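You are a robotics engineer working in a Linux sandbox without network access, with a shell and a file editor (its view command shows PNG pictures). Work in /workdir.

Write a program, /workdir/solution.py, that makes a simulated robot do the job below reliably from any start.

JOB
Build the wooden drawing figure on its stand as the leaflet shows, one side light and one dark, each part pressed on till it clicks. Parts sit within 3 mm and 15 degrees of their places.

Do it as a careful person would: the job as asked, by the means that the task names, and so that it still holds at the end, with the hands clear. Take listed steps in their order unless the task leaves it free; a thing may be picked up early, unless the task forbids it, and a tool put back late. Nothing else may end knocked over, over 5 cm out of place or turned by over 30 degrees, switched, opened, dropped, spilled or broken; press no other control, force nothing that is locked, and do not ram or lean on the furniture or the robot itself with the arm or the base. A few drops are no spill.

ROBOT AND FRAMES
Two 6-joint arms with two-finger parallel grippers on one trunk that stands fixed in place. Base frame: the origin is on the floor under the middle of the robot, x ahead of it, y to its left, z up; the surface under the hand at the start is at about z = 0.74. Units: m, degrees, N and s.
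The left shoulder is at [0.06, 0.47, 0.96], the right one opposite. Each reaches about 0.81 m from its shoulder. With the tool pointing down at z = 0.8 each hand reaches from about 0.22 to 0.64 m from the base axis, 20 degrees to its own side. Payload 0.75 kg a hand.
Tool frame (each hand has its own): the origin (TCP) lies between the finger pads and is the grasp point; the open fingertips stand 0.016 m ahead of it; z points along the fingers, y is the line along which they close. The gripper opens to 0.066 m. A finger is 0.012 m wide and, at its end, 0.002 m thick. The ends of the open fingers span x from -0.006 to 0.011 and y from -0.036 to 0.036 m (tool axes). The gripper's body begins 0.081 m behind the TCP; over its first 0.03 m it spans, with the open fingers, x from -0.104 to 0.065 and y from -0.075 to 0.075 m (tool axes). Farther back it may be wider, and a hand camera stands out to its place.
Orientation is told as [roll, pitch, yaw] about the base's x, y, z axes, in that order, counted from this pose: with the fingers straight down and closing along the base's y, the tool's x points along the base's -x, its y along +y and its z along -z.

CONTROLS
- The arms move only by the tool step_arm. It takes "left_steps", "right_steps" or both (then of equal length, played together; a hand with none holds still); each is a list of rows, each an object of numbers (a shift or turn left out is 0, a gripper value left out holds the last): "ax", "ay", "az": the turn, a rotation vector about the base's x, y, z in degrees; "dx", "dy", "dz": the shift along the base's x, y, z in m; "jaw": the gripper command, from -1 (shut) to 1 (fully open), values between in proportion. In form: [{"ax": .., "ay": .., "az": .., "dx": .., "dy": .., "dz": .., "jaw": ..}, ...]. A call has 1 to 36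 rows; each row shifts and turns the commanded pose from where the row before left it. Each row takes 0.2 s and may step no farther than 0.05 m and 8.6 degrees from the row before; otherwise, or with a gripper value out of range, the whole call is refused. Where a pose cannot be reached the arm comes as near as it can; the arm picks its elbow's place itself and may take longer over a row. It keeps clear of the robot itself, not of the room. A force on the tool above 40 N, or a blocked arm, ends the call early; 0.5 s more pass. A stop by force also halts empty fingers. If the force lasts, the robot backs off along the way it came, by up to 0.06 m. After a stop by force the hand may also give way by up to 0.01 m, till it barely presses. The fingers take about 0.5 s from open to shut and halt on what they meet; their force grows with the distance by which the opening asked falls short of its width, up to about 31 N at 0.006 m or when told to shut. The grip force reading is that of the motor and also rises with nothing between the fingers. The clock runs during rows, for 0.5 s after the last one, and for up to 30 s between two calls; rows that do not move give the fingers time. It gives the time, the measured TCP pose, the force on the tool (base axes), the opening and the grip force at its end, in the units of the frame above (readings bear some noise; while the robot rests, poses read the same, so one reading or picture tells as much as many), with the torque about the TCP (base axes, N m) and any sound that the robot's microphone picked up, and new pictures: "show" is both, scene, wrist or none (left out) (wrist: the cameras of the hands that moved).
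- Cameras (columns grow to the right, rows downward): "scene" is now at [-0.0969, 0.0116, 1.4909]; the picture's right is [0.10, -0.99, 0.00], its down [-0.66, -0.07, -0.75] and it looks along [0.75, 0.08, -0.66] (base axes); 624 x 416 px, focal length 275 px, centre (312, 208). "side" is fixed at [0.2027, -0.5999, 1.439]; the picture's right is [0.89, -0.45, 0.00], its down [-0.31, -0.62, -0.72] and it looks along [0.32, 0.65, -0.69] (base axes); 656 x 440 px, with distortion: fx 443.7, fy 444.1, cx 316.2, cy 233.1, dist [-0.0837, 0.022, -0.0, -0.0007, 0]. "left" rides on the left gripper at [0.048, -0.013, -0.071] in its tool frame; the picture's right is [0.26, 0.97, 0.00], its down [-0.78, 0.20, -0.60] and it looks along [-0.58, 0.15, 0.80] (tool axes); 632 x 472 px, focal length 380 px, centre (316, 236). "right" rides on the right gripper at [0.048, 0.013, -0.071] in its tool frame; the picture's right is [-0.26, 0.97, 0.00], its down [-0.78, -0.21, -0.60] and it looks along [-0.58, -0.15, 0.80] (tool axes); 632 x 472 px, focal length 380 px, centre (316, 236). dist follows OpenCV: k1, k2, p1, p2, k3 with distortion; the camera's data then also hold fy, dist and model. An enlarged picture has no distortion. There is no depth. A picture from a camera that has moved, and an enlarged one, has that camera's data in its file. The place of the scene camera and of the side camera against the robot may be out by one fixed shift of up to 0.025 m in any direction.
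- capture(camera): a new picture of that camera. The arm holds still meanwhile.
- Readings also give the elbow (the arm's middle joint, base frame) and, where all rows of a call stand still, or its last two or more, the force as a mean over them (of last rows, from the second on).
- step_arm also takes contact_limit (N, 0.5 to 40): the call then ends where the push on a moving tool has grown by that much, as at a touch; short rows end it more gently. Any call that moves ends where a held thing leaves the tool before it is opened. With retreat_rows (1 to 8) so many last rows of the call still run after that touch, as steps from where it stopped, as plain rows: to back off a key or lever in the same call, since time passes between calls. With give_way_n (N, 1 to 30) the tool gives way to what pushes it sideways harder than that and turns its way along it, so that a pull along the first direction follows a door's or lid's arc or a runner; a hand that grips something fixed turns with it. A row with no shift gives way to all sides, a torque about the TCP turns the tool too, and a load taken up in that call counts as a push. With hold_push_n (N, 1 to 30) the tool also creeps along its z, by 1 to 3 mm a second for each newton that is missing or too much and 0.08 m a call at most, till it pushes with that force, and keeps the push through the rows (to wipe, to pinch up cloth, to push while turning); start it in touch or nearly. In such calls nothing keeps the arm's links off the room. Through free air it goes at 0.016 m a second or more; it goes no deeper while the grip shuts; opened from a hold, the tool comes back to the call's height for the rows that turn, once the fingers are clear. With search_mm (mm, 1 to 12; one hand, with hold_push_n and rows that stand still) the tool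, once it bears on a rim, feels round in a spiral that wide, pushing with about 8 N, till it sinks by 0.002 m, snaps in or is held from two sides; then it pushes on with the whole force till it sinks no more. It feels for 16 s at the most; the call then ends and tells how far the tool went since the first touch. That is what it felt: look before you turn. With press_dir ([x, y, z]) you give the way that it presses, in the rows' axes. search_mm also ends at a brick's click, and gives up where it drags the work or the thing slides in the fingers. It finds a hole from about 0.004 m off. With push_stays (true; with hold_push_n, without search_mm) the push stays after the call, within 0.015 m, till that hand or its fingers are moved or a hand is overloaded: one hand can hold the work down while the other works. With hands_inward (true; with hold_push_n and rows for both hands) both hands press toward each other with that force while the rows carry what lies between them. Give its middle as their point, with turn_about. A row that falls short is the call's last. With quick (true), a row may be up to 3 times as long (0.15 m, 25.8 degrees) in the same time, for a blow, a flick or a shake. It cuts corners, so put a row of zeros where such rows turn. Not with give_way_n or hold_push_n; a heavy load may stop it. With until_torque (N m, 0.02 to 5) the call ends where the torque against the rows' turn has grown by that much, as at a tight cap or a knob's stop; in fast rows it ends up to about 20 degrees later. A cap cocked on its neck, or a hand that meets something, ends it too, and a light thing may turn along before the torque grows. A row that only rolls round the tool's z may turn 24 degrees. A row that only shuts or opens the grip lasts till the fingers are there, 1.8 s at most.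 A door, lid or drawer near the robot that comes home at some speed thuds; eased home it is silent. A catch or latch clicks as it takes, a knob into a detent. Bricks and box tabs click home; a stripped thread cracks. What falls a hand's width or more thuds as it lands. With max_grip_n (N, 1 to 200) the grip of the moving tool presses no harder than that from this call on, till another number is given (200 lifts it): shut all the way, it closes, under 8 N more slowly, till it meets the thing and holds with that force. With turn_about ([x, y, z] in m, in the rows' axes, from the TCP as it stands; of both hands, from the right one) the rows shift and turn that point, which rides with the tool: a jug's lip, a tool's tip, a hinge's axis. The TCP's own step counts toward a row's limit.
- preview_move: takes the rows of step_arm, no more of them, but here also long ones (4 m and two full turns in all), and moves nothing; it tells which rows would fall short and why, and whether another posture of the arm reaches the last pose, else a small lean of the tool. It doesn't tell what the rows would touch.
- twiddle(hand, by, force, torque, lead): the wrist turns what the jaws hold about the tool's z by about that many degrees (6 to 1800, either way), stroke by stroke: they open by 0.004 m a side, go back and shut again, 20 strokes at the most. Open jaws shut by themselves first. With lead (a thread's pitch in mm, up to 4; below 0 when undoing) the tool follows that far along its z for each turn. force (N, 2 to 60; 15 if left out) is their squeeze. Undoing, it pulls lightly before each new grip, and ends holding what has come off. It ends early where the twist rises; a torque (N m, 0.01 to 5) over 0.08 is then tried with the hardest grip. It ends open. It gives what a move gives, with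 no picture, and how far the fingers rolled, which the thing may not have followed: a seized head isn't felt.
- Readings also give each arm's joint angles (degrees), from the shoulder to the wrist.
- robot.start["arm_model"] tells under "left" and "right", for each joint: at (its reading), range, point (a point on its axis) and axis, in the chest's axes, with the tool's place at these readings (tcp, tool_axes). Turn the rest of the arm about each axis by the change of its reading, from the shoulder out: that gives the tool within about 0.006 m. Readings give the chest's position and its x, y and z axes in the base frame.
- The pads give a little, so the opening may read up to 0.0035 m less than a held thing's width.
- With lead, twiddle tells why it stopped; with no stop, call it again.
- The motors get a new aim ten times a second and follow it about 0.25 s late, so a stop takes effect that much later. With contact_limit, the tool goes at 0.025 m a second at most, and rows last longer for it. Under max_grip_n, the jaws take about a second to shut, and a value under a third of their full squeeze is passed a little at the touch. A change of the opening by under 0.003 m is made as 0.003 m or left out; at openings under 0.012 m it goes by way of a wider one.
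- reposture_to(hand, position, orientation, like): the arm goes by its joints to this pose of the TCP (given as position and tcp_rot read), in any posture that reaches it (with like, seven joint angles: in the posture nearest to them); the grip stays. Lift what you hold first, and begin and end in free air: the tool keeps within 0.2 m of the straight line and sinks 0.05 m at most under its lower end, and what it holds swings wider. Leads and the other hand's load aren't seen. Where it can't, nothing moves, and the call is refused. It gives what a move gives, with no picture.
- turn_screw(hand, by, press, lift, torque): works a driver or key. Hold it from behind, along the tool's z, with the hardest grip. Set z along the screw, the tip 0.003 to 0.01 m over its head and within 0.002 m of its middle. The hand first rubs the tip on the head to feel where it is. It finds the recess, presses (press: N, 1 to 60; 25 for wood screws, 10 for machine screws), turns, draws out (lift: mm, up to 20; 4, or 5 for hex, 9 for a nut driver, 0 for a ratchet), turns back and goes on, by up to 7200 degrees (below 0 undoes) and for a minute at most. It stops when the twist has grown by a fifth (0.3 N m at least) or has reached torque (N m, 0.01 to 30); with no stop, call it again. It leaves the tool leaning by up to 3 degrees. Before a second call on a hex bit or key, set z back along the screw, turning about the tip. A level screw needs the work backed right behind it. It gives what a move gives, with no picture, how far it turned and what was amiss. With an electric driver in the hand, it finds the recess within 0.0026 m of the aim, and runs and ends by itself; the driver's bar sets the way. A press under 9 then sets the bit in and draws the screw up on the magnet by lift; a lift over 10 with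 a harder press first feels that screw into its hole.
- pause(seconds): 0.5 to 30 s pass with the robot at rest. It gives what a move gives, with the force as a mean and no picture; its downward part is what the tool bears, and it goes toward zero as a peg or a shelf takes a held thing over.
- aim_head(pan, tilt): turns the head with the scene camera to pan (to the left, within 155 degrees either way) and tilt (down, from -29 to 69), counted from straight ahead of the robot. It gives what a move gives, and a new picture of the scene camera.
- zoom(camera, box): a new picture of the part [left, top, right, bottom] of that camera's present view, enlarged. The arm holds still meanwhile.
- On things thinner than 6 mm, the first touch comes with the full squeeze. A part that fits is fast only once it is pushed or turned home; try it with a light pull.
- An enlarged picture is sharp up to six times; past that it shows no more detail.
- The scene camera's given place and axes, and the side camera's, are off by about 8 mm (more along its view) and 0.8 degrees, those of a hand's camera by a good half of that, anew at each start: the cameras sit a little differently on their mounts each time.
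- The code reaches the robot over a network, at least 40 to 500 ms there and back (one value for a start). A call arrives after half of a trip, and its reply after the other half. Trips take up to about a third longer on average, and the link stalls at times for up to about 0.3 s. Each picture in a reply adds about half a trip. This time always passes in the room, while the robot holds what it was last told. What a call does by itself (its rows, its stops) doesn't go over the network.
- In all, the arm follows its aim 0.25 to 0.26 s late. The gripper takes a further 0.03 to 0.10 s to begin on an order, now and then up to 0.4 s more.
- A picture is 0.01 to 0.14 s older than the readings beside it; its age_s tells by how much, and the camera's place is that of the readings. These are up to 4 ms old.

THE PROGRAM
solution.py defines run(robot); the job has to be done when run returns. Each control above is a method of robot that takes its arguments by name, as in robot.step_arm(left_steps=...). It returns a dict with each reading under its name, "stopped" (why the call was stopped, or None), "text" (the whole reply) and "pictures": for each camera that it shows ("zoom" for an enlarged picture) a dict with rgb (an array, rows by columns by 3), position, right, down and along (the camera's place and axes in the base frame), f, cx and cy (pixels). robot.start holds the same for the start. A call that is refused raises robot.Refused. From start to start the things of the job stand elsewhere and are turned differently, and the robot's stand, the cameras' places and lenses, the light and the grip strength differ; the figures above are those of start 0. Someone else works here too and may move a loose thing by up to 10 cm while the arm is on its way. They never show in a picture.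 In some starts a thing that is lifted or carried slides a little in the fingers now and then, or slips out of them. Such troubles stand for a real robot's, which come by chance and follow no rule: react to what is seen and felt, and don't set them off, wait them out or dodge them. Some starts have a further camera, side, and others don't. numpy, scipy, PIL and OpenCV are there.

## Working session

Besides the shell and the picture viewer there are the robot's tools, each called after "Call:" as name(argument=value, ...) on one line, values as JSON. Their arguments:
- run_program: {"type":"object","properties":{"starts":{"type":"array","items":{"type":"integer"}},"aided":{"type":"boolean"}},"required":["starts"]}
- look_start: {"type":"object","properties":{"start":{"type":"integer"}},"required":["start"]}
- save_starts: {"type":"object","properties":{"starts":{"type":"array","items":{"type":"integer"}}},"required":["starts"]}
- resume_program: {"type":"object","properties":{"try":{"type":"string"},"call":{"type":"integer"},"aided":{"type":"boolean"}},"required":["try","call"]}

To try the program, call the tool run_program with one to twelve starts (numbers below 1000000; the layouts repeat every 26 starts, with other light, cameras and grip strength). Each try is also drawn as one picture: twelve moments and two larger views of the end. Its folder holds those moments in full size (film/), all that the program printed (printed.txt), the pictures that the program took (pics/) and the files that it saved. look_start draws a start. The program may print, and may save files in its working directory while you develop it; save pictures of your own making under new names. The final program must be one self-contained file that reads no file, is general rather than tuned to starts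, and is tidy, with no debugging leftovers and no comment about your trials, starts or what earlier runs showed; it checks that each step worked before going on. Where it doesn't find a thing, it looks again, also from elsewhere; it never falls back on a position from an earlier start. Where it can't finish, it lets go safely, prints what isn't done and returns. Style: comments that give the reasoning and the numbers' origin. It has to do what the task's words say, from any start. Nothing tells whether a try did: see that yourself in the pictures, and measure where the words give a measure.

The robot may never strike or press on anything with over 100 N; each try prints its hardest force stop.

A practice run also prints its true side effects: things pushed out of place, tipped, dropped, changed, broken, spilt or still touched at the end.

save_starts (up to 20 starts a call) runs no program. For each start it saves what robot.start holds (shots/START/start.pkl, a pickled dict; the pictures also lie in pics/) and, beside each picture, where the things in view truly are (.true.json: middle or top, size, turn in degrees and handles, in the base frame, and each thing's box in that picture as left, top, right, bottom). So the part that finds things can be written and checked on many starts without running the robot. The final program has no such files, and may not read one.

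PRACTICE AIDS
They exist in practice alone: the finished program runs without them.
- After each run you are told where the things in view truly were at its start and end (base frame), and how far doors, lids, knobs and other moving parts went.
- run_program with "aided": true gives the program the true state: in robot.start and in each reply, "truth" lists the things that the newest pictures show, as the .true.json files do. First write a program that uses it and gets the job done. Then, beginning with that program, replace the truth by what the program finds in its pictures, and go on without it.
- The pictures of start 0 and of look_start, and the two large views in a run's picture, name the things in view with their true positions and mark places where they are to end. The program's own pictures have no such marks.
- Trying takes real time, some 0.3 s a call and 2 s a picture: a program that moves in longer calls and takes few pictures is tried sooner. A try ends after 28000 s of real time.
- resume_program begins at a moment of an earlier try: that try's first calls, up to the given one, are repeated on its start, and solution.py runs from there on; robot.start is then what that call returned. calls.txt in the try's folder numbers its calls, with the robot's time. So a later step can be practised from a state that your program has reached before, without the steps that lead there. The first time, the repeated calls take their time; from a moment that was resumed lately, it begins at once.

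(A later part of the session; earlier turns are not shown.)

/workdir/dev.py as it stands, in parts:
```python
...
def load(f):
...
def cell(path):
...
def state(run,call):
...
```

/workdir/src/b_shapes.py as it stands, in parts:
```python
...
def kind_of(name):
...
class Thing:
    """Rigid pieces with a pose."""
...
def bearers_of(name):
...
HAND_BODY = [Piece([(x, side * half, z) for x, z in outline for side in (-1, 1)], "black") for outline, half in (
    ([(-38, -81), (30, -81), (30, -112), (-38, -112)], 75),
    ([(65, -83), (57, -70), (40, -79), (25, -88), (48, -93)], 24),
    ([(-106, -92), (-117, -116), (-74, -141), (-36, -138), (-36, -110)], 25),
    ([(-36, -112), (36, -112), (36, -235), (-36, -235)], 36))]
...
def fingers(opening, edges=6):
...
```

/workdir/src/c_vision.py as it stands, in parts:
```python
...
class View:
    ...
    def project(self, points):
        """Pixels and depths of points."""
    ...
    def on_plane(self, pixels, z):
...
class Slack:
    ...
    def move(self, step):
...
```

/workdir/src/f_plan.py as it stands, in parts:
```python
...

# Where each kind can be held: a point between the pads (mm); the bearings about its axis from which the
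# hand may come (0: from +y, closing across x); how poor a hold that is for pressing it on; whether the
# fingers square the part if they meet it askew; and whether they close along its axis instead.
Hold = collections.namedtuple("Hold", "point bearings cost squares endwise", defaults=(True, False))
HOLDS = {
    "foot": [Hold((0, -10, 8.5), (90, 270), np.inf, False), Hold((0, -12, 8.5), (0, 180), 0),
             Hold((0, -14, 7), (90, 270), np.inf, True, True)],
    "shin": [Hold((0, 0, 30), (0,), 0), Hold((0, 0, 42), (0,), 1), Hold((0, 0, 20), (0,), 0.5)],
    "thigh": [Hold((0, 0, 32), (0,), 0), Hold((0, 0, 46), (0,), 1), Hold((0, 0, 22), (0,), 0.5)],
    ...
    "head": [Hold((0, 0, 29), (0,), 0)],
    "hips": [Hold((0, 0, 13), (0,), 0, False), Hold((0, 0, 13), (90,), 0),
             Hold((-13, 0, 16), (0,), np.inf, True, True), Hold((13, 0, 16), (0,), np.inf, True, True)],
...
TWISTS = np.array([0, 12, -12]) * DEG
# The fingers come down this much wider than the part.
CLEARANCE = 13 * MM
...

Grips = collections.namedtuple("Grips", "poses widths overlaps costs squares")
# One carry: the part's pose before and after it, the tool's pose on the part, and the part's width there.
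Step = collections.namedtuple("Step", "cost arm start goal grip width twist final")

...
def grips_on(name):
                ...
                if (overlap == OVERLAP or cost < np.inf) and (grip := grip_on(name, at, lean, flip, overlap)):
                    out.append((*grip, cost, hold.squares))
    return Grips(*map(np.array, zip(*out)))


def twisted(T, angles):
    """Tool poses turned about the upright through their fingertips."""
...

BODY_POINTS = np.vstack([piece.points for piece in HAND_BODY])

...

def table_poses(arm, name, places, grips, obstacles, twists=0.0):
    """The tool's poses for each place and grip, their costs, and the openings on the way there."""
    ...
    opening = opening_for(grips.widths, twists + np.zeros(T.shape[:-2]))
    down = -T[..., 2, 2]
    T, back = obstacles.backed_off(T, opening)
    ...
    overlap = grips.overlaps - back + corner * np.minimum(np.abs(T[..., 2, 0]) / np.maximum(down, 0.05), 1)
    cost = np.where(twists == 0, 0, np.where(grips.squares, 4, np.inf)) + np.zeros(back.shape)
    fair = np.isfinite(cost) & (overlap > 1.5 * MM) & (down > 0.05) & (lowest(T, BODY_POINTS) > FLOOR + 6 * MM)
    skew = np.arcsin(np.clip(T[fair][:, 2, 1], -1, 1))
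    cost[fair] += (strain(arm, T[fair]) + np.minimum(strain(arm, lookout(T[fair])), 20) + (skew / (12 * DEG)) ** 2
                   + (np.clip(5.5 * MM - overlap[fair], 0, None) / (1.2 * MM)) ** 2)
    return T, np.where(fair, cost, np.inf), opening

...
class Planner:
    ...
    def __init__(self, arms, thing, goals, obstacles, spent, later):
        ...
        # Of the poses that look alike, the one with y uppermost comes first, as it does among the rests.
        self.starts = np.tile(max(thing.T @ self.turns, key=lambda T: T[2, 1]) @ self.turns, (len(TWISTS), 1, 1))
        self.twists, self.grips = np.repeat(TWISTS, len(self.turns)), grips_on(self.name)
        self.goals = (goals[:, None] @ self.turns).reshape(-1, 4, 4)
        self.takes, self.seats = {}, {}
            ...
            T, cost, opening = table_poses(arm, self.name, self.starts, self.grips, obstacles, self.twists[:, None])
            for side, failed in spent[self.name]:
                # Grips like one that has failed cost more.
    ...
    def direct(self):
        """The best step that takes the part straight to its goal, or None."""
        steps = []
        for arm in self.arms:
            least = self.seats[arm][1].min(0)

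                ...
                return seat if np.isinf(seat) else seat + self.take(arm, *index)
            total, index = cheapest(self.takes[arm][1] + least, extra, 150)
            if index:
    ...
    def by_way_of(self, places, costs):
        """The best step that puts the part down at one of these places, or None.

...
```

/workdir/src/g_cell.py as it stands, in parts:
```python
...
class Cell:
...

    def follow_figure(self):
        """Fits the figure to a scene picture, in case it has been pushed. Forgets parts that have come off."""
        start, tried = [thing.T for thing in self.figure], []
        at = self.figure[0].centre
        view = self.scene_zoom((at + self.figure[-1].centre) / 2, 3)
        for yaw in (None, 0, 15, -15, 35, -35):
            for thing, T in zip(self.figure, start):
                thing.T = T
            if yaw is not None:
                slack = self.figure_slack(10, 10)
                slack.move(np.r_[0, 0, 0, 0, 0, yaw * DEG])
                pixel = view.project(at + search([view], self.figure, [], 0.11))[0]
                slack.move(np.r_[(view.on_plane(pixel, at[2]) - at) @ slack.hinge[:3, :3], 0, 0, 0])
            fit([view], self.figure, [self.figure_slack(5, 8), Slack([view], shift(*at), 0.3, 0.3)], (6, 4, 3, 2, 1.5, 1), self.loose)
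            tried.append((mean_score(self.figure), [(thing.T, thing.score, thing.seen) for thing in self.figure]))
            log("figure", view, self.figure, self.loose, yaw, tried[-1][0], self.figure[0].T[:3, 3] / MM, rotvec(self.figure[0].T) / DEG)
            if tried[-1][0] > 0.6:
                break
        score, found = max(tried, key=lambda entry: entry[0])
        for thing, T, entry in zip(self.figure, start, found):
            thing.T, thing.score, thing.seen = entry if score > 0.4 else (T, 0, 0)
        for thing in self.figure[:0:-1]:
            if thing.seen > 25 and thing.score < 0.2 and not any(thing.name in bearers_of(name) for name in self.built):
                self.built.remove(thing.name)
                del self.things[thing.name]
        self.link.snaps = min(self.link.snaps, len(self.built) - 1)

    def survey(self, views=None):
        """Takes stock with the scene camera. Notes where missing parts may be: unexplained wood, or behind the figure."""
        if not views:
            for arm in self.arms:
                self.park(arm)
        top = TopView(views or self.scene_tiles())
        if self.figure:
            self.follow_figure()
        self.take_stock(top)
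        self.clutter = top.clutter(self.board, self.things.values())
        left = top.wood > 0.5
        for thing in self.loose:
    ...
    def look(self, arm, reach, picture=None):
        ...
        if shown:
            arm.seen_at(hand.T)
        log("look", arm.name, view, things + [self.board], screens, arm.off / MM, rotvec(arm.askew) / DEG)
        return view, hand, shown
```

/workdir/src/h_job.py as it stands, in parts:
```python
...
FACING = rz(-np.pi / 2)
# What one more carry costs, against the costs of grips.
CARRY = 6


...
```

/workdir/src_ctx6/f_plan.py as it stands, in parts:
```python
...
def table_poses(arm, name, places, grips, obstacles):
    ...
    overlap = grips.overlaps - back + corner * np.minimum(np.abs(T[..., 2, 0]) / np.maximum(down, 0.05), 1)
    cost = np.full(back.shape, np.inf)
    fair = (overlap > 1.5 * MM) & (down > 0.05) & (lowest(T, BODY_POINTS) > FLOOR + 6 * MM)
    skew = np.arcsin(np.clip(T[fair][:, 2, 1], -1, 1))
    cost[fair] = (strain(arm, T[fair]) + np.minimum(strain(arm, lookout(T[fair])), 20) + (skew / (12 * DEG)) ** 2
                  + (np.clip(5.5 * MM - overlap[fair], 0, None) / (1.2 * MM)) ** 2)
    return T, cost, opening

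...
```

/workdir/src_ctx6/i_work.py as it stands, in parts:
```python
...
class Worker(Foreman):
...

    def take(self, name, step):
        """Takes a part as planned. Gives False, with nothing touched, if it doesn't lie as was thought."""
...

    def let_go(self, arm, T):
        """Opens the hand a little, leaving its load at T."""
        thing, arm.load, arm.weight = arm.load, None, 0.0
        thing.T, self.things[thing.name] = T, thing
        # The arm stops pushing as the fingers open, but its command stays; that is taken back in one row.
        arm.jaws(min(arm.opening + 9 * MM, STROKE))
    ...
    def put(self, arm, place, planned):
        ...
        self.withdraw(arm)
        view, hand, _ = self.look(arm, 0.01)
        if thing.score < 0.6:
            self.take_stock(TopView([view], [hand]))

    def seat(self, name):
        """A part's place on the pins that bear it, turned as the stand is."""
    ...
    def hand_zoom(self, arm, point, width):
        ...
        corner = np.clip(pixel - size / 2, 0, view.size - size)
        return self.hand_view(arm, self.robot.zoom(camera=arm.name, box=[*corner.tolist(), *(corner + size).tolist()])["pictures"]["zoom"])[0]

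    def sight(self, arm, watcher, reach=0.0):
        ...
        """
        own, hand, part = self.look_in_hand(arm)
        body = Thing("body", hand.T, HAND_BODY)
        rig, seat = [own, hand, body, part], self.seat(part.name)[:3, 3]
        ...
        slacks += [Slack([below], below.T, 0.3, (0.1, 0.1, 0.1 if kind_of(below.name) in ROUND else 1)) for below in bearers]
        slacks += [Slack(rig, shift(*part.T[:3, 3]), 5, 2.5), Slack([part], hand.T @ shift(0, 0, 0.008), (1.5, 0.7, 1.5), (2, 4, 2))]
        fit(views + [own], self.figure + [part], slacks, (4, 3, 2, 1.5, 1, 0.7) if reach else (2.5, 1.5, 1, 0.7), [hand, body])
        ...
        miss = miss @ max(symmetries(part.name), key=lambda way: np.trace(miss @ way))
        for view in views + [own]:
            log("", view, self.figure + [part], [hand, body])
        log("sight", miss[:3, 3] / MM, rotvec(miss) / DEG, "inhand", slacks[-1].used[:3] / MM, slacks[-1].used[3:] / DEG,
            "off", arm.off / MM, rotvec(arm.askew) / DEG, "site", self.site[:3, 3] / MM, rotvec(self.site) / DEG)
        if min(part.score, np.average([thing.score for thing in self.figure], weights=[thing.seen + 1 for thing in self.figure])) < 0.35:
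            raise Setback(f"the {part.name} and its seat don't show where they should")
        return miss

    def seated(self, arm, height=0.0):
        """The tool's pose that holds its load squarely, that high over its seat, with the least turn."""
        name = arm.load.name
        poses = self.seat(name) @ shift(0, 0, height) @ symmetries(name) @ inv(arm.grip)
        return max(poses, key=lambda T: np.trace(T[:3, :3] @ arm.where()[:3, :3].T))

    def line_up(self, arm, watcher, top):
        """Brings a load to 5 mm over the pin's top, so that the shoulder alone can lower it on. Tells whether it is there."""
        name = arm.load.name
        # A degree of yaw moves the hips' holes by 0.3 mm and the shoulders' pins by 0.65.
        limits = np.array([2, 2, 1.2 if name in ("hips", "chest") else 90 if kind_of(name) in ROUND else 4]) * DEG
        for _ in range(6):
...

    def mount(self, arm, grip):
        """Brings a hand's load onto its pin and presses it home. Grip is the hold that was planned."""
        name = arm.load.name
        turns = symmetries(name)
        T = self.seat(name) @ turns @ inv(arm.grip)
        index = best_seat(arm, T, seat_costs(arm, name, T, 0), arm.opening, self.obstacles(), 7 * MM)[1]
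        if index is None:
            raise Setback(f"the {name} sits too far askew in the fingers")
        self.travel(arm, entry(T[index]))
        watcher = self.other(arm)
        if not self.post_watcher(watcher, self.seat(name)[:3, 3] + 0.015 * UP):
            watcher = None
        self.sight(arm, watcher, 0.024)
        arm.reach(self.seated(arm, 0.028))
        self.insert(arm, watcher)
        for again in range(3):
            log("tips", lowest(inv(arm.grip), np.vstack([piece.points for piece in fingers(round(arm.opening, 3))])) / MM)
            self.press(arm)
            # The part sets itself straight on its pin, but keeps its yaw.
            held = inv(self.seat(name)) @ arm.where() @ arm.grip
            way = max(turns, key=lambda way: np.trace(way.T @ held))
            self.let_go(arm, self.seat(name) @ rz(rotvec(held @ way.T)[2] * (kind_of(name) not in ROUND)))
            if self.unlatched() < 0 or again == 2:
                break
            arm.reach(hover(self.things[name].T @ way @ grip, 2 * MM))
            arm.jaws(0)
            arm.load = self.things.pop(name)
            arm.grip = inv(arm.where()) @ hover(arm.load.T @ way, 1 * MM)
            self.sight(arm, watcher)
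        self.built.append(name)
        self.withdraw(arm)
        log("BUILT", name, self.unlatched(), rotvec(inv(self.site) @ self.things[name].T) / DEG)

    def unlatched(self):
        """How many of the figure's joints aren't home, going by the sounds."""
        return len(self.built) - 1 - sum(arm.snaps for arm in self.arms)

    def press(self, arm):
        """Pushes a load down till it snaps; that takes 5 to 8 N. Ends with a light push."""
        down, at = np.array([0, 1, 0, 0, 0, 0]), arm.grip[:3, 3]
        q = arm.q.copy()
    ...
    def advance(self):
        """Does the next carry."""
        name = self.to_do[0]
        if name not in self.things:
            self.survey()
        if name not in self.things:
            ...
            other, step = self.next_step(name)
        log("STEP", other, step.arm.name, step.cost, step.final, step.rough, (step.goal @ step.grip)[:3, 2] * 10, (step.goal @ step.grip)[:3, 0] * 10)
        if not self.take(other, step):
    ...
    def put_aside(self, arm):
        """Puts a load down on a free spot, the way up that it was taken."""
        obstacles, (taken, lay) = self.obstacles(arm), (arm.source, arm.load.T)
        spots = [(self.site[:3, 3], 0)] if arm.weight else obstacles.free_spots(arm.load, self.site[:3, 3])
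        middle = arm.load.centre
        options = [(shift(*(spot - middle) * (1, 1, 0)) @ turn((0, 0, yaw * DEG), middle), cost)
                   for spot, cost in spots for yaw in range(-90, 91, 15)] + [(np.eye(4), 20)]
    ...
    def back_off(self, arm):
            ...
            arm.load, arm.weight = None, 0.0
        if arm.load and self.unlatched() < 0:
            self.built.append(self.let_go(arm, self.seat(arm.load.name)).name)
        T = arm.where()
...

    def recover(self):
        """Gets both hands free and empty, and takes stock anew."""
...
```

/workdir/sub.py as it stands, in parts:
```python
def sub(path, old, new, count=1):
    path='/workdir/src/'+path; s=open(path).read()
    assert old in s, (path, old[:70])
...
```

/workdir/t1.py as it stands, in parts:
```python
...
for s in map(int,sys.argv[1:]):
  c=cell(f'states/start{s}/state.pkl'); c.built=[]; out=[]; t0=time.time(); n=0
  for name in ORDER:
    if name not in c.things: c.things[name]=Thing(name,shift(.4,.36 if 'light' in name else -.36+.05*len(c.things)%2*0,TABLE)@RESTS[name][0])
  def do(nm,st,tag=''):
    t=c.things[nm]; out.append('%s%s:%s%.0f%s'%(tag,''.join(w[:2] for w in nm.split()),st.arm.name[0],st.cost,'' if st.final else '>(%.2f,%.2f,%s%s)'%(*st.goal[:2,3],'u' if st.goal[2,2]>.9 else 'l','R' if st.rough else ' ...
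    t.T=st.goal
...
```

```bash
cd /workdir; cat > /tmp/ed.py <<'E'
import sys; sys.path.insert(0,'/workdir')
from sub import *
between('i_work.py','    def take(self, name, step):','    def let_go(','''    def inspect(self, arm, thing, reach):
        """Looks at a thing from a hand, and seeks it nearby if it doesn't lie as was thought. Tells whether it does."""
        view, hand, _ = self.look(arm, reach)
        if thing.score < 0.6:
            self.take_stock(TopView([view], [hand]))
        return self.things.get(thing.name) is thing and thing.score > 0.45

    def take(self, name, step):
        """Takes a part as planned. Gives False, with the hand empty, if it doesn't lie as was thought."""
        arm, thing = step.arm, self.things[name]
        thing.T, opening = step.start, opening_for(step.width, step.twist)

        def goal():
            return self.obstacles(thing).backed_off(twisted(thing.T @ step.grip, step.twist), opening)[0]

        def close_in():
            for up, back in ((0, 0.03), (6 * MM, 6 * MM)):
                arm.reach(hover(goal(), up, back))
                self.look(arm, 0)
                if thing.score < 0.35:
                    return False
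            for _ in range(3):
                arm.reach(hover(goal(), -0.5 * MM), pace=0.25)
                miss = (arm.where() - goal())[:3, 3]
                if np.linalg.norm(miss) < 2.5 * MM and miss[2] < 0.8 * MM:
                    break
            log("miss", miss / MM, rotvec(inv(goal()) @ arm.where()) / DEG, "tips", self.obstacles().tips(arm.where(), arm.opening) / MM, arm.trim / DEG * 10)
            # Farther off than the arm scatters, a finger has landed on something.
            return np.linalg.norm(miss) < 4.5 * MM

        planned = goal()
        self.spent[name].append((arm.name, planned))
        self.travel(arm, lookout(planned))
        if not self.inspect(arm, thing, 0.025) or np.any(np.greater(gap(planned, goal()), (0.012, 12 * DEG))):
            return False
        arm.jaws(opening)
        if not close_in():
            arm.reach(hover(arm.where(), 3 * MM, 0.02), lookout(planned))
            self.inspect(arm, thing, 0.01)
            return False
        arm.shut()
        log("closed", arm.opening / MM, step.width / MM)
        # The pads give by up to 3.5 mm.
        if not -5 * MM < arm.opening - step.width < 4.5 * MM:
            raise Setback(f"the fingers closed to {arm.opening / MM:.0f} mm on the {name}, not to {step.width / MM:.0f}")
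        # The pads centre the part and square it for the most; along their faces it stays as it lay.
        slip = inv(arm.where() @ PINCH) @ thing.T @ step.grip @ PINCH
        arm.grip = PINCH @ shift(*slip[:3, 3] * (1, 0, 1)) @ turn(rotvec(slip) * (0.3, 1, 0.3)) @ inv(step.grip @ PINCH)
        arm.load, arm.source = self.things.pop(name), arm.where()
        # The stand weighs 0.6 kg; the parts are too light to matter.
        arm.weight = 5.9 if name == "stand" else 0.0
        arm.reach(hover(arm.source, 0.02), hover(arm.source, 0.05))
        self.look_in_hand(arm)
        return True

    def look_in_hand(self, arm, known=False):
        """Finds how the load sits between the fingers. Gives the hand's view, the hand and the load.

        One view tells some turns poorly, so a pose that is known is kept while it fits.
        """
        view, hand = self.hand_view(arm)
        if arm.opening < 4 * MM:
            raise Setback(f"the {arm.load.name} has left the fingers")
        pads, tried = hand.T @ PINCH, []
        for doubt, pitch, slide in [(0.1, 0, 0)] * known + list(itertools.product([1], (0, 15, -15), (0, 7, -7))):
            part = Thing(arm.load.name, pads @ shift(slide * MM) @ ry(pitch * DEG) @ inv(pads) @ hand.T @ arm.grip)
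            slack = Slack([part], pads, doubt * np.array([3, 1.5, 3]), doubt * np.array([5, 10, 4]))
            fit([view], [part], [slack], (5, 4, 3, 2, 1, 1) if doubt == 1 else (1.5, 1), [hand, *self.figure])
            tried.append(part)
            if part.score > 0.55:
                break
        part = max(tried, key=lambda part: part.score + 0.15 * (part is tried[0]))
        change = inv(pads) @ part.T @ inv(hand.T @ arm.grip) @ pads
        if part.score > 0.45:
            arm.grip = inv(hand.T) @ part.T
        part.T = hand.T @ arm.grip
        log("held", view, [part], [hand], change[:3, 3] / MM, rotvec(change) / DEG, arm.opening / MM, len(tried))
        return view, hand, part

''')
sub('i_work.py','''        view, hand, _ = self.look(arm, 0.01)
        if thing.score < 0.6:
            self.take_stock(TopView([view], [hand]))

    def seat(''','''        self.inspect(arm, thing, 0.01)

    def seat(''')
sub('i_work.py','''self.hand_view(arm, self.robot.zoom(camera=arm.name, box=[*corner.tolist(), *(corner + size).tolist()])["pictures"]["zoom"])[0]''',
 '''self.hand_view(arm, self.link("zoom", camera=arm.name, box=np.r_[corner, corner + size].tolist())["pictures"]["zoom"])[0]''')
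sub('i_work.py','''        own, hand, part = self.look_in_hand(arm)
        body =''','''        own, hand, part = self.look_in_hand(arm, known=True)
        before = {thing: thing.T for thing in self.figure}
        body =''')
sub('i_work.py','Slack([part], hand.T @ shift(0, 0, 0.008),','Slack([part], hand.T @ PINCH,')
between('i_work.py','''        arm.seen_at(hand.T)
        arm.grip = inv(hand.T) @ part.T''','    def seated(','''        for view in views + [own]:
            log("", view, self.figure + [part], [hand, body])
        if min(part.score, mean_score(self.figure)) < (0.38 if reach else 0.45):
            for thing, T in before.items():
                thing.T = T
            if reach:
                raise Setback(f"the {part.name} and its seat don't show where they should")
            return self.sight(arm, watcher, 0.012)
        arm.seen_at(hand.T)
        arm.grip = inv(hand.T) @ part.T
        if watcher:
            watcher.seen_at(views[1].T @ inv(watcher.camera))
        miss = inv(self.seat(part.name)) @ part.T
        miss = miss @ max(symmetries(part.name), key=lambda way: np.trace(miss @ way))
        log("sight", miss[:3, 3] / MM, rotvec(miss) / DEG, "inhand", slacks[-1].used[:3] / MM, slacks[-1].used[3:] / DEG,
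            "off", arm.off / MM, rotvec(arm.askew) / DEG, "site", self.site[:3, 3] / MM, rotvec(self.site) / DEG)
        return miss

''')
between('i_work.py','    def mount(self, arm, grip):','    def press(','''    def mount(self, arm, grip):
        """Brings a hand's load onto its pin and presses it home. Grip is the hold that was planned."""
        name = arm.load.name
        self.follow_figure()
        T = self.seat(name) @ symmetries(name) @ inv(arm.grip)
        index = best_seat(arm, T, seat_costs(arm, name, T, 0), arm.opening, self.obstacles(), 7 * MM)[1]
        if index is None:
            raise Setback(f"the {name} sits too far askew in the fingers")
        self.travel(arm, entry(T[index]))
        watcher = self.other(arm)
        if not self.post_watcher(watcher, self.seat(name)[:3, 3] + 0.015 * UP):
            watcher = None
        self.sight(arm, watcher, 0.024)
        arm.reach(self.seated(arm, 0.028))
        self.insert(arm, watcher)
        owed = self.unlatched()
        for again in range(3):
            log("tips", lowest(inv(arm.grip), np.vstack([piece.points for piece in fingers(round(arm.opening, 3))])) / MM)
            self.press(arm)
            if self.unlatched() >= owed and self.sight(arm, watcher)[2, 3] > 5 * MM:
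                raise Setback(f"the {name} doesn't go down its pin")
            part = self.release(arm)
            arm.reach(arm.where() @ shift(0, 0, -0.025))
            if self.unlatched() <= (owed if again else 0) or again == 2:
                break
            # It hasn't snapped, or something has popped. A fresh grip leaves it straight on its pin.
            T = max(part.T @ symmetries(name) @ grip, key=lambda T: np.trace(T @ inv(arm.where())))
            arm.reach(hover(T, 1.5 * MM, 0.02))
            arm.reach(hover(T, 1.5 * MM), pace=0.25)
            arm.shut()
            arm.load = self.things.pop(self.built.pop())
            arm.grip = max(inv(arm.where()) @ hover(part.T, 1 * MM) @ symmetries(name), key=lambda T: np.trace(T @ grip))
            self.sight(arm, watcher, 0.008)
        arm.reach(lookout(arm.where(), 0.05))
        log("BUILT", name, self.unlatched(), rotvec(inv(self.site) @ self.things[name].T) / DEG)

    def release(self, arm):
        """Lets go of a part on its pin. It sets itself straight there, but keeps its yaw."""
        name = arm.load.name
        yaw = rotvec(max(inv(self.seat(name)) @ arm.where() @ arm.grip @ symmetries(name), key=np.trace))[2]
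        T = self.seat(name) @ rz(0 if kind_of(name) in ROUND else yaw)
        self.built.append(name)
        return self.let_go(arm, T)

    def unlatched(self):
        """How many of the figure's joints aren't home, going by the sounds."""
        return len(self.built) - 1 - self.link.snaps

''')
sub('i_work.py','''        thing.T, self.things[thing.name] = T, thing
''','''        thing.T, self.things[thing.name] = T, thing
''')
sub('i_work.py','''        name = self.to_do[0]
        if name not in self.things:
            self.survey()''','''        if self.built == ["stand"] and np.any(np.greater(gap(self.site, self.chosen_site), (0.03, 20 * DEG))):
            self.built.clear()
        name = self.to_do[0]
        if name not in self.things:
            self.survey()''')
sub('i_work.py','step.rough, (step.goal','step.twist / DEG, (step.goal')
sub('i_work.py','''        obstacles, (taken, lay) = self.obstacles(arm), (arm.source, arm.load.T)
''','''        obstacles, taken, lay = self.obstacles(arm), arm.source, arm.source @ arm.grip
''')
sub('i_work.py','        middle = arm.load.centre\n','        middle = apply(lay, arm.load.middle)\n')
sub('i_work.py','''            self.built.append(self.let_go(arm, self.seat(arm.load.name)).name)''','''            self.release(arm)''')
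sub('i_work.py','''        if arm.load and self.unlatched() < 0:''','''        if arm.load and self.built and self.unlatched() < 0:''')
between('i_work.py','    def recover(self):',None,'''    def rest(self):
        """Gets both hands empty and home."""
        for arm in self.arms:
            self.back_off(arm)
        for arm in self.arms:
            if arm.load:
                self.put_aside(arm)
        for arm in self.arms:
            self.park(arm)

    def build(self):
        """Works through the leaflet, and gives up on a part only after many tries."""
        tries, upset = collections.Counter(), False
        while self.to_do and tries[self.to_do[0]] < 24:
            name = self.to_do[0]
            tries[name] += 1
            try:
                if upset:
                    self.rest()
                    self.survey()
                    upset = False
                else:
                    self.advance()
                if not self.to_do:
                    self.rest()
                    self.check_figure()
            except Setback as setback:
                print(f"Setback at the {name}: {setback}.")
                log("SETBACK", setback)
                tries[name] += 2
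                upset = True


def run(robot):
    worker = Worker(robot)
    try:
        worker.begin()
        worker.build()
    except Setback as setback:
        print(f"Can't begin: {setback}.")
    for _ in range(3):
        try:
            worker.rest()
            break
        except Setback as setback:
            print(f"Setback while clearing the hands: {setback}.")
    if worker.to_do:
        print("Not done:", ", ".join(worker.to_do))
    elif worker.unlatched() > 0:
        print(f"All parts are on their pins, but {worker.unlatched()} of them weren't heard to click.")
    else:
        print("The figure is built; every part was heard to click.")
''')
between('g_cell.py','    def follow_figure(self):','    def survey(','''    def follow_figure(self):
        """Finds the figure in a scene picture if it has been pushed. Gives that picture's view."""
        start, tried = [thing.T for thing in self.figure], []
        at = self.figure[0].centre
        view = self.scene_zoom((at + self.figure[-1].centre) / 2, 3)
        screens = self.loose + [Thing("body", arm.where(), HAND_BODY + fingers(round(arm.opening, 2))) for arm in self.arms]
        for yaw in (None, 0, 15, -15, 35, -35):
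            if yaw is not None:
                slack = self.figure_slack(10, 10)
                slack.move(np.r_[0, 0, 0, 0, 0, yaw * DEG])
                pixel = view.project(at + search([view], self.figure, [], 0.11))[0]
                slack.move(np.r_[(view.on_plane(pixel, at[2]) - at) @ slack.hinge[:3, :3], 0, 0, 0])
            fit([view], self.figure, [self.figure_slack(5, 8), Slack([view], shift(*at), 0.3, 0.3)], (6, 4, 3, 2, 1.5, 1), screens)
            tried.append((mean_score(self.figure), [thing.T for thing in self.figure]))
            log("figure", view, self.figure, screens, yaw, tried[-1][0], self.figure[0].T[:3, 3] / MM, rotvec(self.figure[0].T) / DEG)
            for thing, T in zip(self.figure, start):
                thing.T = T
            if tried[-1][0] > 0.55:
                break
        score, poses = max(tried, key=lambda entry: entry[0])
        # Small differences are left to the closer looks.
        if score > 0.45 and np.any(np.greater(gap(poses[0], start[0]), (4 * MM, 4 * DEG))):
            for thing, T in zip(self.figure, poses):
                thing.T = T
        return view

    def check_figure(self):
        """Forgets parts that have come off the figure."""
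        view = self.follow_figure()
        fit([view], self.figure, [Slack([view], shift(*self.figure[0].centre), 4, 0.5)], (4, 3, 2, 1.5, 1), self.loose)
        log("check", view, self.figure, self.loose)
        for thing in self.figure[:0:-1] * int(mean_score(self.figure) > 0.4):
            if thing.seen > 25 and thing.score < 0.2 and not any(thing.name in bearers_of(name) for name in self.built):
                self.built.remove(thing.name)
                del self.things[thing.name]
        self.link.snaps = min(self.link.snaps, len(self.built) - 1)

''')
sub('g_cell.py','''        if self.figure:
            self.follow_figure()''','''        if self.figure:
            self.check_figure()''')
E
python3 /tmp/ed.py
cat > e10.py <<'E'
RESUME = None
STOP = None
_advance, _run = Worker.advance, run
class _Quit(Exception): pass
def _adv(c):
    dump(c)
    if STOP and STOP(c): raise _Quit
    _advance(c)
Worker.advance = _adv
_log = log; _SET = [0]
def log(*w):
    _log(*w)
    if w and isinstance(w[0], str) and w[0] == 'SETBACK':
        _SET[0] += 1; print('  at call', _CALLS[0])
        if _SET[0] > 4: raise _Quit
def run(robot):
    import traceback
    spy = Spy(robot)
    try:
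        if RESUME:
            c = restore('/workdir/runs/%s/state%04d.pkl' % RESUME, spy); _CALLS[0] = RESUME[1]
            c.build(); print(c.to_do, c.unlatched())
        else: _run(spy)
    except _Quit: pass
    except Exception: print(traceback.format_exc()[-700:])
    print(_CALLS[0], 'calls', int(time.time() - _T0), 's')
E
sed -i 's/st.rough/st.twist/' t1.py; cat build.sh
export OMP_NUM_THREADS=1 OPENBLAS_NUM_THREADS=1; (python3 t1.py 1 2 4 5 7 > /tmp/a.txt &  python3 t1.py 10 11 12 14 16 > /tmp/b.txt; wait); cat /tmp/a.txt /tmp/b.txt
```

```text
#!/bin/sh
# build.sh [extra.py]: development build with the debug hooks
cd /workdir; cat src/[a-z]_*.py $1 > solution.py; python3 -c "import ast;ast.parse(open('solution.py').read())"
1 41s [0.46 0.02] 23 lifo:r31>(0.40,-0.21,lR) lifo:r13>(0.42,-0.20,u) lifo:r8 dafo:r25>(0.41,-0.19,l) dafo:r25>(0.41,-0.19,l) dafo:r11>(0.42,-0.20,u) dafo:r7 Hch:r27>(0.41,-0.32,l) lish:l2>(0.42,0.25,l) lish:l0 dash:r0 lith:l0 dath:r0 hi:l2 ch:r9>(0.41,-0.35,u) ch:r2 he:l0 liupar:l0 daupar:r0 lifo:l0 dafo:r2 FAIL no hand can take the light hand daha:r12
2 60s [ 0.43 -0.  ] 30 dafo:r2>(0.35,-0.22,l) st:r1 lifo:l11>(0.42,0.22,u) lifo:l7 dafo:r26>(0.41,-0.30,l) dafo:r26>(0.41,-0.30,l) dafo:r26>(0.41,-0.30,l) dafo:r26>(0.41,-0.30,l) dafo:r26>(0.41,-0.30,l) dafo:r26>(0.41,-0.30,l) dafo:r26>(0.41,-0.30,l) dafo:r26>(0.41,-0.30,l) LOOP Hdath:l10>(0.30,0.23,l) Hch:l7>(0.44,0.22,u) lish:l0 dash:r1 lith:l1 dath:r5 hi:l5>(0.30,0.26,l) hi:l2 ch:l3 he:l0 liupar:l0>(0.43,0.22,l) liupar:l0 daupar:l11 lifo:l2 dafo:r0 liha:l7 daha:r7
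4 25s [0.46 0.07] 21 lifo:l8>(0.36,0.23,u) lifo:l6 dafo:r26>(0.41,-0.13,l) dafo:r26>(0.41,-0.13,l) dafo:r13>(0.52,-0.17,u) dafo:r7 Hliupar:r11>(0.43,-0.16,l) Hhi:l8>(0.33,0.22,l) lish:l1 dash:r0 lith:l0 dath:r0 hi:l1 ch:r2 he:l0 liupar:l3 daupar:r1 lifo:l0 dafo:r1 liha:l11 FAIL no hand can take the dark hand
5 24s [ 0.47 -0.03] 21 st:r0 lifo:r26>(0.35,-0.17,l) lifo:r12>(0.52,-0.30,u) lifo:r9 dafo:r7>(0.41,-0.24,u) dafo:r5 Hch:r32>(0.39,-0.37,l) lish:l1 dash:r0 lith:l0 dath:r0 FAIL no hand can take the hips ch:r6>(0.51,-0.25,u) ch:r1 he:l0 liupar:l7 daupar:r0 lifo:l0 dafo:r3 liha:l5 daha:r11
7 11s [0.38 0.01] 20 st:r0 lifo:r25>(0.40,-0.19,l) lifo:r12>(0.51,-0.13,u) lifo:r7 dafo:r14>(0.51,-0.13,u) dafo:r5 lish:l0 dash:r1 lith:l0 dath:r1 hi:r6 ch:r8>(0.39,-0.20,u) ch:r2 he:l0 liupar:l5 daupar:r0 lifo:l0 dafo:r0 liha:l10 daha:r10
10 19s [0.43 0.03] 22 st:l1 lifo:l14>(0.50,0.21,u) lifo:l7 dafo:r14>(0.52,-0.17,u) dafo:r9 Hch:r27>(0.36,-0.33,l) lish:l0 dash:r1 lith:l1 dath:r0 hi:l5>(0.40,0.22,l) hi:l1 ch:r26>(0.39,-0.28,l) ch:r10>(0.41,-0.31,u) ch:r2 he:l0 liupar:l0 daupar:r4 lifo:l1 dafo:r0 FAIL no hand can take the light hand daha:r11
11 26s [0.48 0.02] 20 st:l0 lifo:l21>(0.41,0.22,uR) lifo:l5 dafo:r25>(0.39,-0.28,l) dafo:r17>(0.41,-0.27,u) dafo:r10 lish:l1 dash:r1 lith:l0 dath:r0 FAIL no hand can take the hips FAIL no hand can take the chest he:l0 liupar:l1 daupar:r0 lifo:l1 dafo:r3 liha:l8>(0.41,0.18,l) liha:l5 daha:r13
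12 40s [0.38 0.02] 22 dash:r0>(0.42,-0.26,l) dafo:r1>(0.48,-0.25,l) st:l0 lifo:l14>(0.44,0.27,u) lifo:l8 dafo:l28>(0.42,0.27,l) dafo:l26>(0.43,0.29,l) dafo:l12>(0.44,0.27,u) dafo:l10 lish:l0 dash:r0 lith:l10 dath:l15 hi:l2 ch:r2 he:l0 liupar:l0 daupar:l10 lifo:l10 dafo:r0 liha:l3 daha:r6
14 27s [ 0.45 -0.  ] 22 st:l0 lifo:l33>(0.46,0.19,l) lifo:l26>(0.47,0.20,l) lifo:l10>(0.47,0.18,u) lifo:l5 dafo:r13>(0.42,-0.25,u) dafo:r10 lish:l0 dash:r0 lith:l0 dath:r1 hi:r3 ch:r27>(0.30,-0.17,l) ch:r10>(0.30,-0.20,u) ch:r2 he:l0 liupar:l4 daupar:r1 lifo:l6 dafo:r2 liha:l6 FAIL no hand can take the dark hand
16 21s [0.46 0.03] 20 lifo:l37>(0.36,0.16,lR) lifo:l26>(0.35,0.18,l) lifo:l19>(0.36,0.16,u) lifo:l7 dafo:r16>(0.46,-0.19,u) dafo:r9 Hch:r10>(0.41,-0.34,u) lish:l0 dash:r2 lith:l0 dath:r1 hi:l9 ch:r2 he:l0 liupar:l0 daupar:r0 lifo:l1 dafo:r0 liha:l6 daha:r14
```

```bash
cd /workdir; cat > /tmp/ed.py <<'E'
import sys; sys.path.insert(0,'/workdir')
from sub import *
between('f_plan.py','''        """The best step that puts the part down at one of these places, or None.''','''        steps = []
        for arm in self.arms:
            cost, (put''','''        """The best step that puts the part down at one of these places, or None. Its cost counts the carries after it."""
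        places = places[:, None] @ (self.turns[:1] if kind_of(self.name) in ROUND else self.turns)
        there = {arm: table_poses(arm, self.name, places, self.grips, self.obstacles) for arm in self.arms}
        # Costs by place, arm, symmetry and grip; and by arm and grip, of going on from such a hold.
        touch = np.stack([there[arm][1] for arm in self.arms], 1)
        onward = np.array([[[self.seat(arm, k)[0] if usable else np.inf for k, usable in enumerate(row)]]
                           for arm, row in zip(self.arms, np.isfinite(touch).any((0, 2)))])
        for _ in range(2):
            worth = costs + (touch + onward).min((1, 2, 3))
            onward = np.minimum(onward, CARRY + (touch + worth[:, None, None, None]).min((0, 2))[:, None])
        ahead = touch + onward
        # A part may be moved just to get it out of the way, while its own seat is still blocked.
        least = np.minimum(ahead.min((1, 2, 3)), HOPELESS)

        @functools.cache
        def go_on(p):
            def extra(index):
                T, _, opening = there[self.arms[index[0]]]
                return self.later.reaching(self.arms[index[0]], T[p][index[1:]], opening[p][index[1:]])
            return min(cheapest(ahead[p], extra, 8)[0], HOPELESS) - least[p]

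''')
sub('f_plan.py','''Grips = collections''','''# What one more carry costs, against the costs of grips and postures; and the cost of what leads nowhere.
CARRY, HOPELESS = 6, 45

Grips = collections''')
sub('h_job.py','''# What one more carry costs, against the costs of grips.
CARRY = 6
''','')
E
python3 /tmp/ed.py
cat > t7.py <<'E'
from dev import *
for a in sys.argv[1:]:
    s,name=a.split(':'); name=name.replace('_',' ')
    c=cell(f'states/start{s}/state.pkl'); c.built=[]
    if name not in c.things: print(a,'not found'); continue
    c.chosen_site=c.choose_site(); t=c.things[name]
    p=c.planner(name); print(a,t.centre/MM,'z',t.T[:3,2],'x',t.T[:3,0],'inside',round(c.board.inside(t.centre)/MM),'near',[(o.name,round(c.distance(o,t.centre)/MM)) for o in c.things.values() if o is not t and c.distance(o,t.centre)<.05])
    for arm in c.arms:
        T,cost,op=p.takes[arm]; idx=np.argsort(cost,axis=None)[:4]
        print('  ',arm.name,np.isfinite(cost).sum(),[('%.0f'%cost.flat[i],'%.0f'%p.take(arm,*np.unravel_index(i,cost.shape)),round(p.grips.widths[np.unravel_index(i,cost.shape)[1]]/MM)) for i in idx if np.isfinite(cost.flat[i])])
E
export OMP_NUM_THREADS=1 OPENBLAS_NUM_THREADS=1; python3 t7.py 1:light_hand 10:light_hand 4:dark_hand 14:dark_hand 5:hips 11:hips 11:chest 16:light_foot
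```

```text
1:light_hand [455.79 243.23 754.61] z [ 0.09 -0.99 -0.09] x [ 0.97  0.11 -0.21] inside 76 near []
   left 0 []
   right 0 []
10:light_hand not found
4:dark_hand [611.29  95.28 745.73] z [ 0.74  0.66 -0.13] x [-0.64  0.75  0.14] inside -44 near [('hips', 30)]
   left 0 []
   right 0 []
14:dark_hand [ 453.92 -354.31  746.11] z [-0.72 -0.68 -0.14] x [ 0.69 -0.67 -0.27] inside -23 near []
   left 0 []
   right 0 []
5:hips [611.69 -45.59 756.47] z [-0.14  0.98 -0.14] x [-0.97 -0.16 -0.16] inside -41 near []
   left 0 []
   right 6 [('3', '2', 32), ('6', '0', 32), ('6', '1', 32), ('7', '0', 32)]
11:hips [634.9  138.35 757.93] z [ 0.38 -0.82 -0.43] x [ 0.81  0.52 -0.27] inside -18 near []
   left 0 []
   right 0 []
11:chest [609.02 -38.38 763.07] z [ 0.97 -0.23  0.05] x [ 0.23  0.96 -0.17] inside 12 near []
   left 0 []
   right 0 []
16:light_foot not found
```

```bash
cd /workdir; cat > /tmp/ed.py <<'E'
import sys; sys.path.insert(0,'/workdir')
from sub import *
between('f_plan.py','# Where each kind can be held','    "shin": [Hold','''# Where each kind can be held: a point between the pads (mm); the bearings about its axis from which the
# hand may come (0: from +y, closing across x); how poor a hold that is for pressing it on; how far askew
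# the fingers may meet it there without shooting it off; and whether they close along its axis instead.
Hold = collections.namedtuple("Hold", "point bearings cost askew endwise", defaults=(25, False))
HOLDS = {
    "foot": [Hold((0, -10, 8.5), (90, 270), np.inf, 0), Hold((0, -12, 8.5), (0, 180), 0),
             Hold((0, -14, 7), (90, 270), np.inf, 25, True)],
''')
between('f_plan.py','    "hips": [Hold','# The fingers come down','''    "hips": [Hold((0, 0, 13), (0,), 0, 0), Hold((0, 0, 13), (90,), 0),
             Hold((-13, 0, 16), (0,), np.inf, 25, True), Hold((13, 0, 16), (0,), np.inf, 25, True)],
    "chest": [Hold((0, 0, 28), (0, 180), 0, 12), Hold((0, 0, 22), (0, 180), 0.5, 12), Hold((0, 0, 50), (90, 270), 1)],
    "stand": [Hold((0, 0, 140), range(0, 360, 15), 0, 0)],
}
# How far the hand may lean from square to the part's axis, over its pin.
LEANS = (-53, -46, -40, -28, -15, 0, 10, 20, 28, 34, 40, 46, 53, 60, 75, 90)
''')
sub('f_plan.py','"poses widths overlaps costs squares"','"poses widths overlaps costs askew"')
sub('f_plan.py','cost, hold.squares))','cost, hold.askew))')
sub('f_plan.py','''# One carry: the part's pose before and after it, the tool's pose on the part, and the part's width there.
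''','''# One carry: the part's pose before and after it, the tool's pose on the part, the part's width there,
# and the turn (base axes) by which the fingers meet it askew.
''')
between('f_plan.py','def twisted(','BODY_POINTS =','''def twisted(T, twists):
    """Tool poses turned about their fingertips."""
    T = T @ PINCH
    T[..., :3, :3] = twists[..., :3, :3] @ T[..., :3, :3]
    return T @ inv(PINCH)


def opening_for(widths, twists):
    return np.minimum(widths + CLEARANCE + 20 * MM * np.abs(twists[..., 0, 1]), STROKE)


''')
between('f_plan.py','def table_poses','    down = -T','''def table_poses(arm, name, places, grips, obstacles, twists=np.eye(4)):
    """The tool's poses for each place and grip, their costs, and the openings on the way there."""
    T = twisted(places[..., None, :, :] @ grips.poses, twists)
    opening = opening_for(grips.widths, twists) + np.zeros(T.shape[:-2])
''')
sub('f_plan.py','''    cost = np.where(twists == 0, 0, np.where(grips.squares, 4, np.inf)) + np.zeros(back.shape)
    fair = np.isfinite(cost) & (overlap''','''    cost = np.full(back.shape, np.inf)
    fair = (overlap''')
sub('f_plan.py','''    cost[fair] += (strain(arm, T[fair]) + np.minimum(strain(arm, lookout(T[fair])), 20) + (skew / (12 * DEG)) ** 2
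                   + (np.clip(5.5 * MM - overlap[fair], 0, None) / (1.2 * MM)) ** 2)
    return T, np.where(fair, cost, np.inf), opening''','''    cost[fair] = (strain(arm, T[fair]) + np.minimum(strain(arm, lookout(T[fair])), 20) + (skew / (12 * DEG)) ** 2
                  + (np.clip(5.5 * MM - overlap[fair], 0, None) / (1.2 * MM)) ** 2)
    return T, cost, opening''')
between('f_plan.py','        self.starts = np.tile(','        self.goals =','''        starts, self.grips = max(thing.T @ self.turns, key=lambda T: T[2, 1]) @ self.turns, grips_on(self.name)
        # A part that can't be reached squarely may be met askew, and one that leans a little as if it lay flat.
        tilt = np.linalg.norm(lean(thing))
        level = turn(lean(thing) * (tilt < 30 * DEG and kind_of(self.name) not in ROUND))
        ways = [(np.eye(4), 0, 0), (level, 0, 0.3)] + [(rz(s * a * DEG) @ level, a, a / 3) for a in (12, 25) for s in (1, -1)]
        self.starts = np.tile(starts, (len(ways), 1, 1))
        self.twists, self.askew, awkward = (np.repeat(column, len(starts), 0) for column in zip(*ways))
        awkward = np.where(self.askew[:, None] > self.grips.askew, np.inf, awkward[:, None])
''')
sub('f_plan.py','''            for side, failed in spent[self.name]:''','''            cost = cost + awkward
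            for side, failed in spent[self.name]:''')
sub('f_plan.py','''            total, index = cheapest(self.takes[arm][1] + least, extra, 150)''','''            total, index = cheapest(self.takes[arm][1] + least + np.where(self.askew > 12, np.inf, 0)[:, None], extra, 150)''')
sub('i_work.py','step.twist / DEG','rotvec(step.twist) / DEG')
sub('i_work.py','''        # The pads centre the part and square it for the most; along their faces it stays as it lay.''','''        # The pads centre the part and square it by about half; along their faces it stays as it lay.''')
sub('i_work.py','(0.3, 1, 0.3)','(0.5, 1, 0.5)')
E
python3 /tmp/ed.py; sed -i "s/'R' if st.twist else ''/'' /; s/'%s%s:%s%.0f%s'%(tag,''.join(w\[:2\] for w in nm.split()),/'%s%s%s:%s%.0f%s'%(tag,''.join(w[:2] for w in nm.split()).replace('fo','fa' if 'arm' in nm else 'fo'),'~%.0f'%abs(rotvec(st.twist)[2]\/DEG) if abs(rotvec(st.twist)[2])>.1 else '',/" t1.py; sed -i 's/shift(.4,.36 if/shift(.4,.42 if/; s/else -.36+/else -.42+/' t1.py
export OMP_NUM_THREADS=1 OPENBLAS_NUM_THREADS=1; (python3 t1.py 1 2 4 5 7 > /tmp/a.txt &  python3 t1.py 10 11 12 14 16 > /tmp/b.txt; wait); cat /tmp/a.txt /tmp/b.txt
```

```text
1 27s [0.46 0.02] 22 lifo~12:r21>(0.40,-0.21,l) lifo:r13>(0.42,-0.20,u) lifo:r8 dafo:r14>(0.39,-0.21,l) dafo:r8>(0.42,-0.20,u) dafo:r7 Hch:r14>(0.38,-0.37,l) lish:l2>(0.38,0.22,l) lish:l0 dash:r0 lith:l0 dath:r0 hi:l2 ch:r9>(0.41,-0.35,u) ch:r2 he:l0 liupar:l0 daupar:r0 lifa:l0 dafa:r2 liha:l5 daha:r7
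2 29s [ 0.43 -0.  ] 24 dafa:r2>(0.34,-0.23,l) st:r1 lifo:l11>(0.42,0.22,u) lifo:l7 dafo:r17>(0.40,-0.32,l) dafo:r14>(0.40,-0.31,u) dafo:r8 Hdath:l10>(0.30,0.23,l) Hch:l7>(0.44,0.22,u) lish:l0 dash:r1 lith:l1 dath:r5 hi:l5>(0.30,0.26,l) hi:l2 ch:l3 he:l0 liupar:l0>(0.43,0.22,l) liupar:l0 daupar:l11 lifa:l2 dafa:r0 liha:l7 daha:r5
4 18s [0.46 0.07] 20 lifo:l8>(0.36,0.23,u) lifo:l6 dafo:r14>(0.39,-0.15,l) dafo:r12>(0.52,-0.17,u) dafo:r7 Hliupar:r11>(0.43,-0.16,l) Hhi:l8>(0.33,0.22,l) lish:l1 dash:r0 lith:l0 dath:r0 hi:l1 ch:r2 he:l0 liupar:l3 daupar:r1 lifa:l0 dafa:r1 liha:l5 FAIL no hand can take the dark hand
5 24s [ 0.47 -0.03] 21 st:r0 lifo:r15>(0.37,-0.17,l) lifo:r9>(0.41,-0.24,u) lifo:r7 dafo:r7>(0.41,-0.24,u) dafo:r5 Hch:r17>(0.42,-0.43,l) lish:l1 dash:r0 lith:l0 dath:r0 FAIL no hand can take the hips ch:r6>(0.51,-0.25,u) ch:r1 he:l0 liupar:l7 daupar:r0 lifa:l0 dafa:r3 liha:l5 daha:r11
7 6s [0.38 0.01] 20 st:r0 lifo:r14>(0.40,-0.21,l) lifo:r9>(0.51,-0.13,u) lifo:r7 dafo:r10>(0.51,-0.13,u) dafo:r5 lish:l0 dash:r1 lith:l0 dath:r1 hi:r6 ch:r8>(0.39,-0.20,u) ch:r2 he:l0 liupar:l5 daupar:r0 lifa:l0 dafa:r0 liha~12:l11 daha:r5
10 27s [0.43 0.03] 29 st:l1 lifo:l13>(0.43,0.21,l) lifo:l8>(0.50,0.21,u) lifo:l7 dafo:r13>(0.35,-0.29,l) dafo:r13>(0.35,-0.29,l) dafo:r13>(0.35,-0.29,l) dafo:r13>(0.35,-0.29,l) dafo:r13>(0.35,-0.29,l) dafo:r13>(0.35,-0.29,l) dafo:r13>(0.35,-0.29,l) dafo:r13>(0.35,-0.29,l) LOOP Hch:r14>(0.35,-0.34,l) lish:l0 dash:r1 lith:l1 dath:r0 hi:l4>(0.50,0.20,l) hi:l1 ch:r7>(0.41,-0.31,u) ch:r2 he:l0 liupar:l0 daupar:r4 lifa:l1 dafa:r0 liha:l5 daha:r7
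11 18s [0.48 0.02] 21 st:l0 lifo~25:l20>(0.41,0.22,u) lifo:l5 dafo:l16>(0.40,0.23,l) dafo:l12>(0.47,0.22,u) dafo:l9 lish:l1 dash:r1 lith:l0 dath:r0 hi:l3>(0.32,0.18,l) hi:l2 FAIL no hand can take the chest he:l0 liupar:l1 daupar:r0 lifa:l1 dafa:r3 liha:l8>(0.41,0.18,l) liha:l5 daha:r7
12 36s [0.38 0.02] 22 dash:r0>(0.39,-0.21,l) dafa:r1>(0.47,-0.22,l) st:l0 lifo:l13>(0.44,0.26,l) lifo:l11>(0.44,0.27,u) lifo:l8 dafo:r16>(0.36,-0.25,l) dafo:r10>(0.49,-0.14,u) dafo:r6 lish:l0 dash:r0 lith:l10 dath:l15 hi:l2 ch:r2 he:l0 liupar:l0 daupar:l10 lifa:l10 dafa:r0 liha:l3 daha:r6
14 20s [ 0.45 -0.  ] 21 st:l0 lifo:l21>(0.33,0.16,l) lifo:l10>(0.47,0.18,u) lifo:l5 dafo:r13>(0.42,-0.25,u) dafo:r10 lish:l0 dash:r0 lith:l0 dath:r1 hi:r2 ch:r14>(0.28,-0.18,l) ch:r8>(0.30,-0.20,u) ch:r2 he:l0 liupar:l4 daupar:r1 lifa:l6 dafa:r2 liha:l6 daha:r6
16 13s [0.46 0.03] 20 lifo:l16>(0.35,0.16,l) lifo:l11>(0.36,0.16,u) lifo:l7 dafo:r14>(0.40,-0.21,l) dafo:r9>(0.41,-0.30,u) dafo:r7 Hch:r10>(0.41,-0.34,u) lish:l0 dash:r2 lith:l0 dath:r1 hi:l9 ch:r2 he:l0 liupar:l0 daupar:r0 lifa:l1 dafa:r0 liha:l5 daha:r6
```

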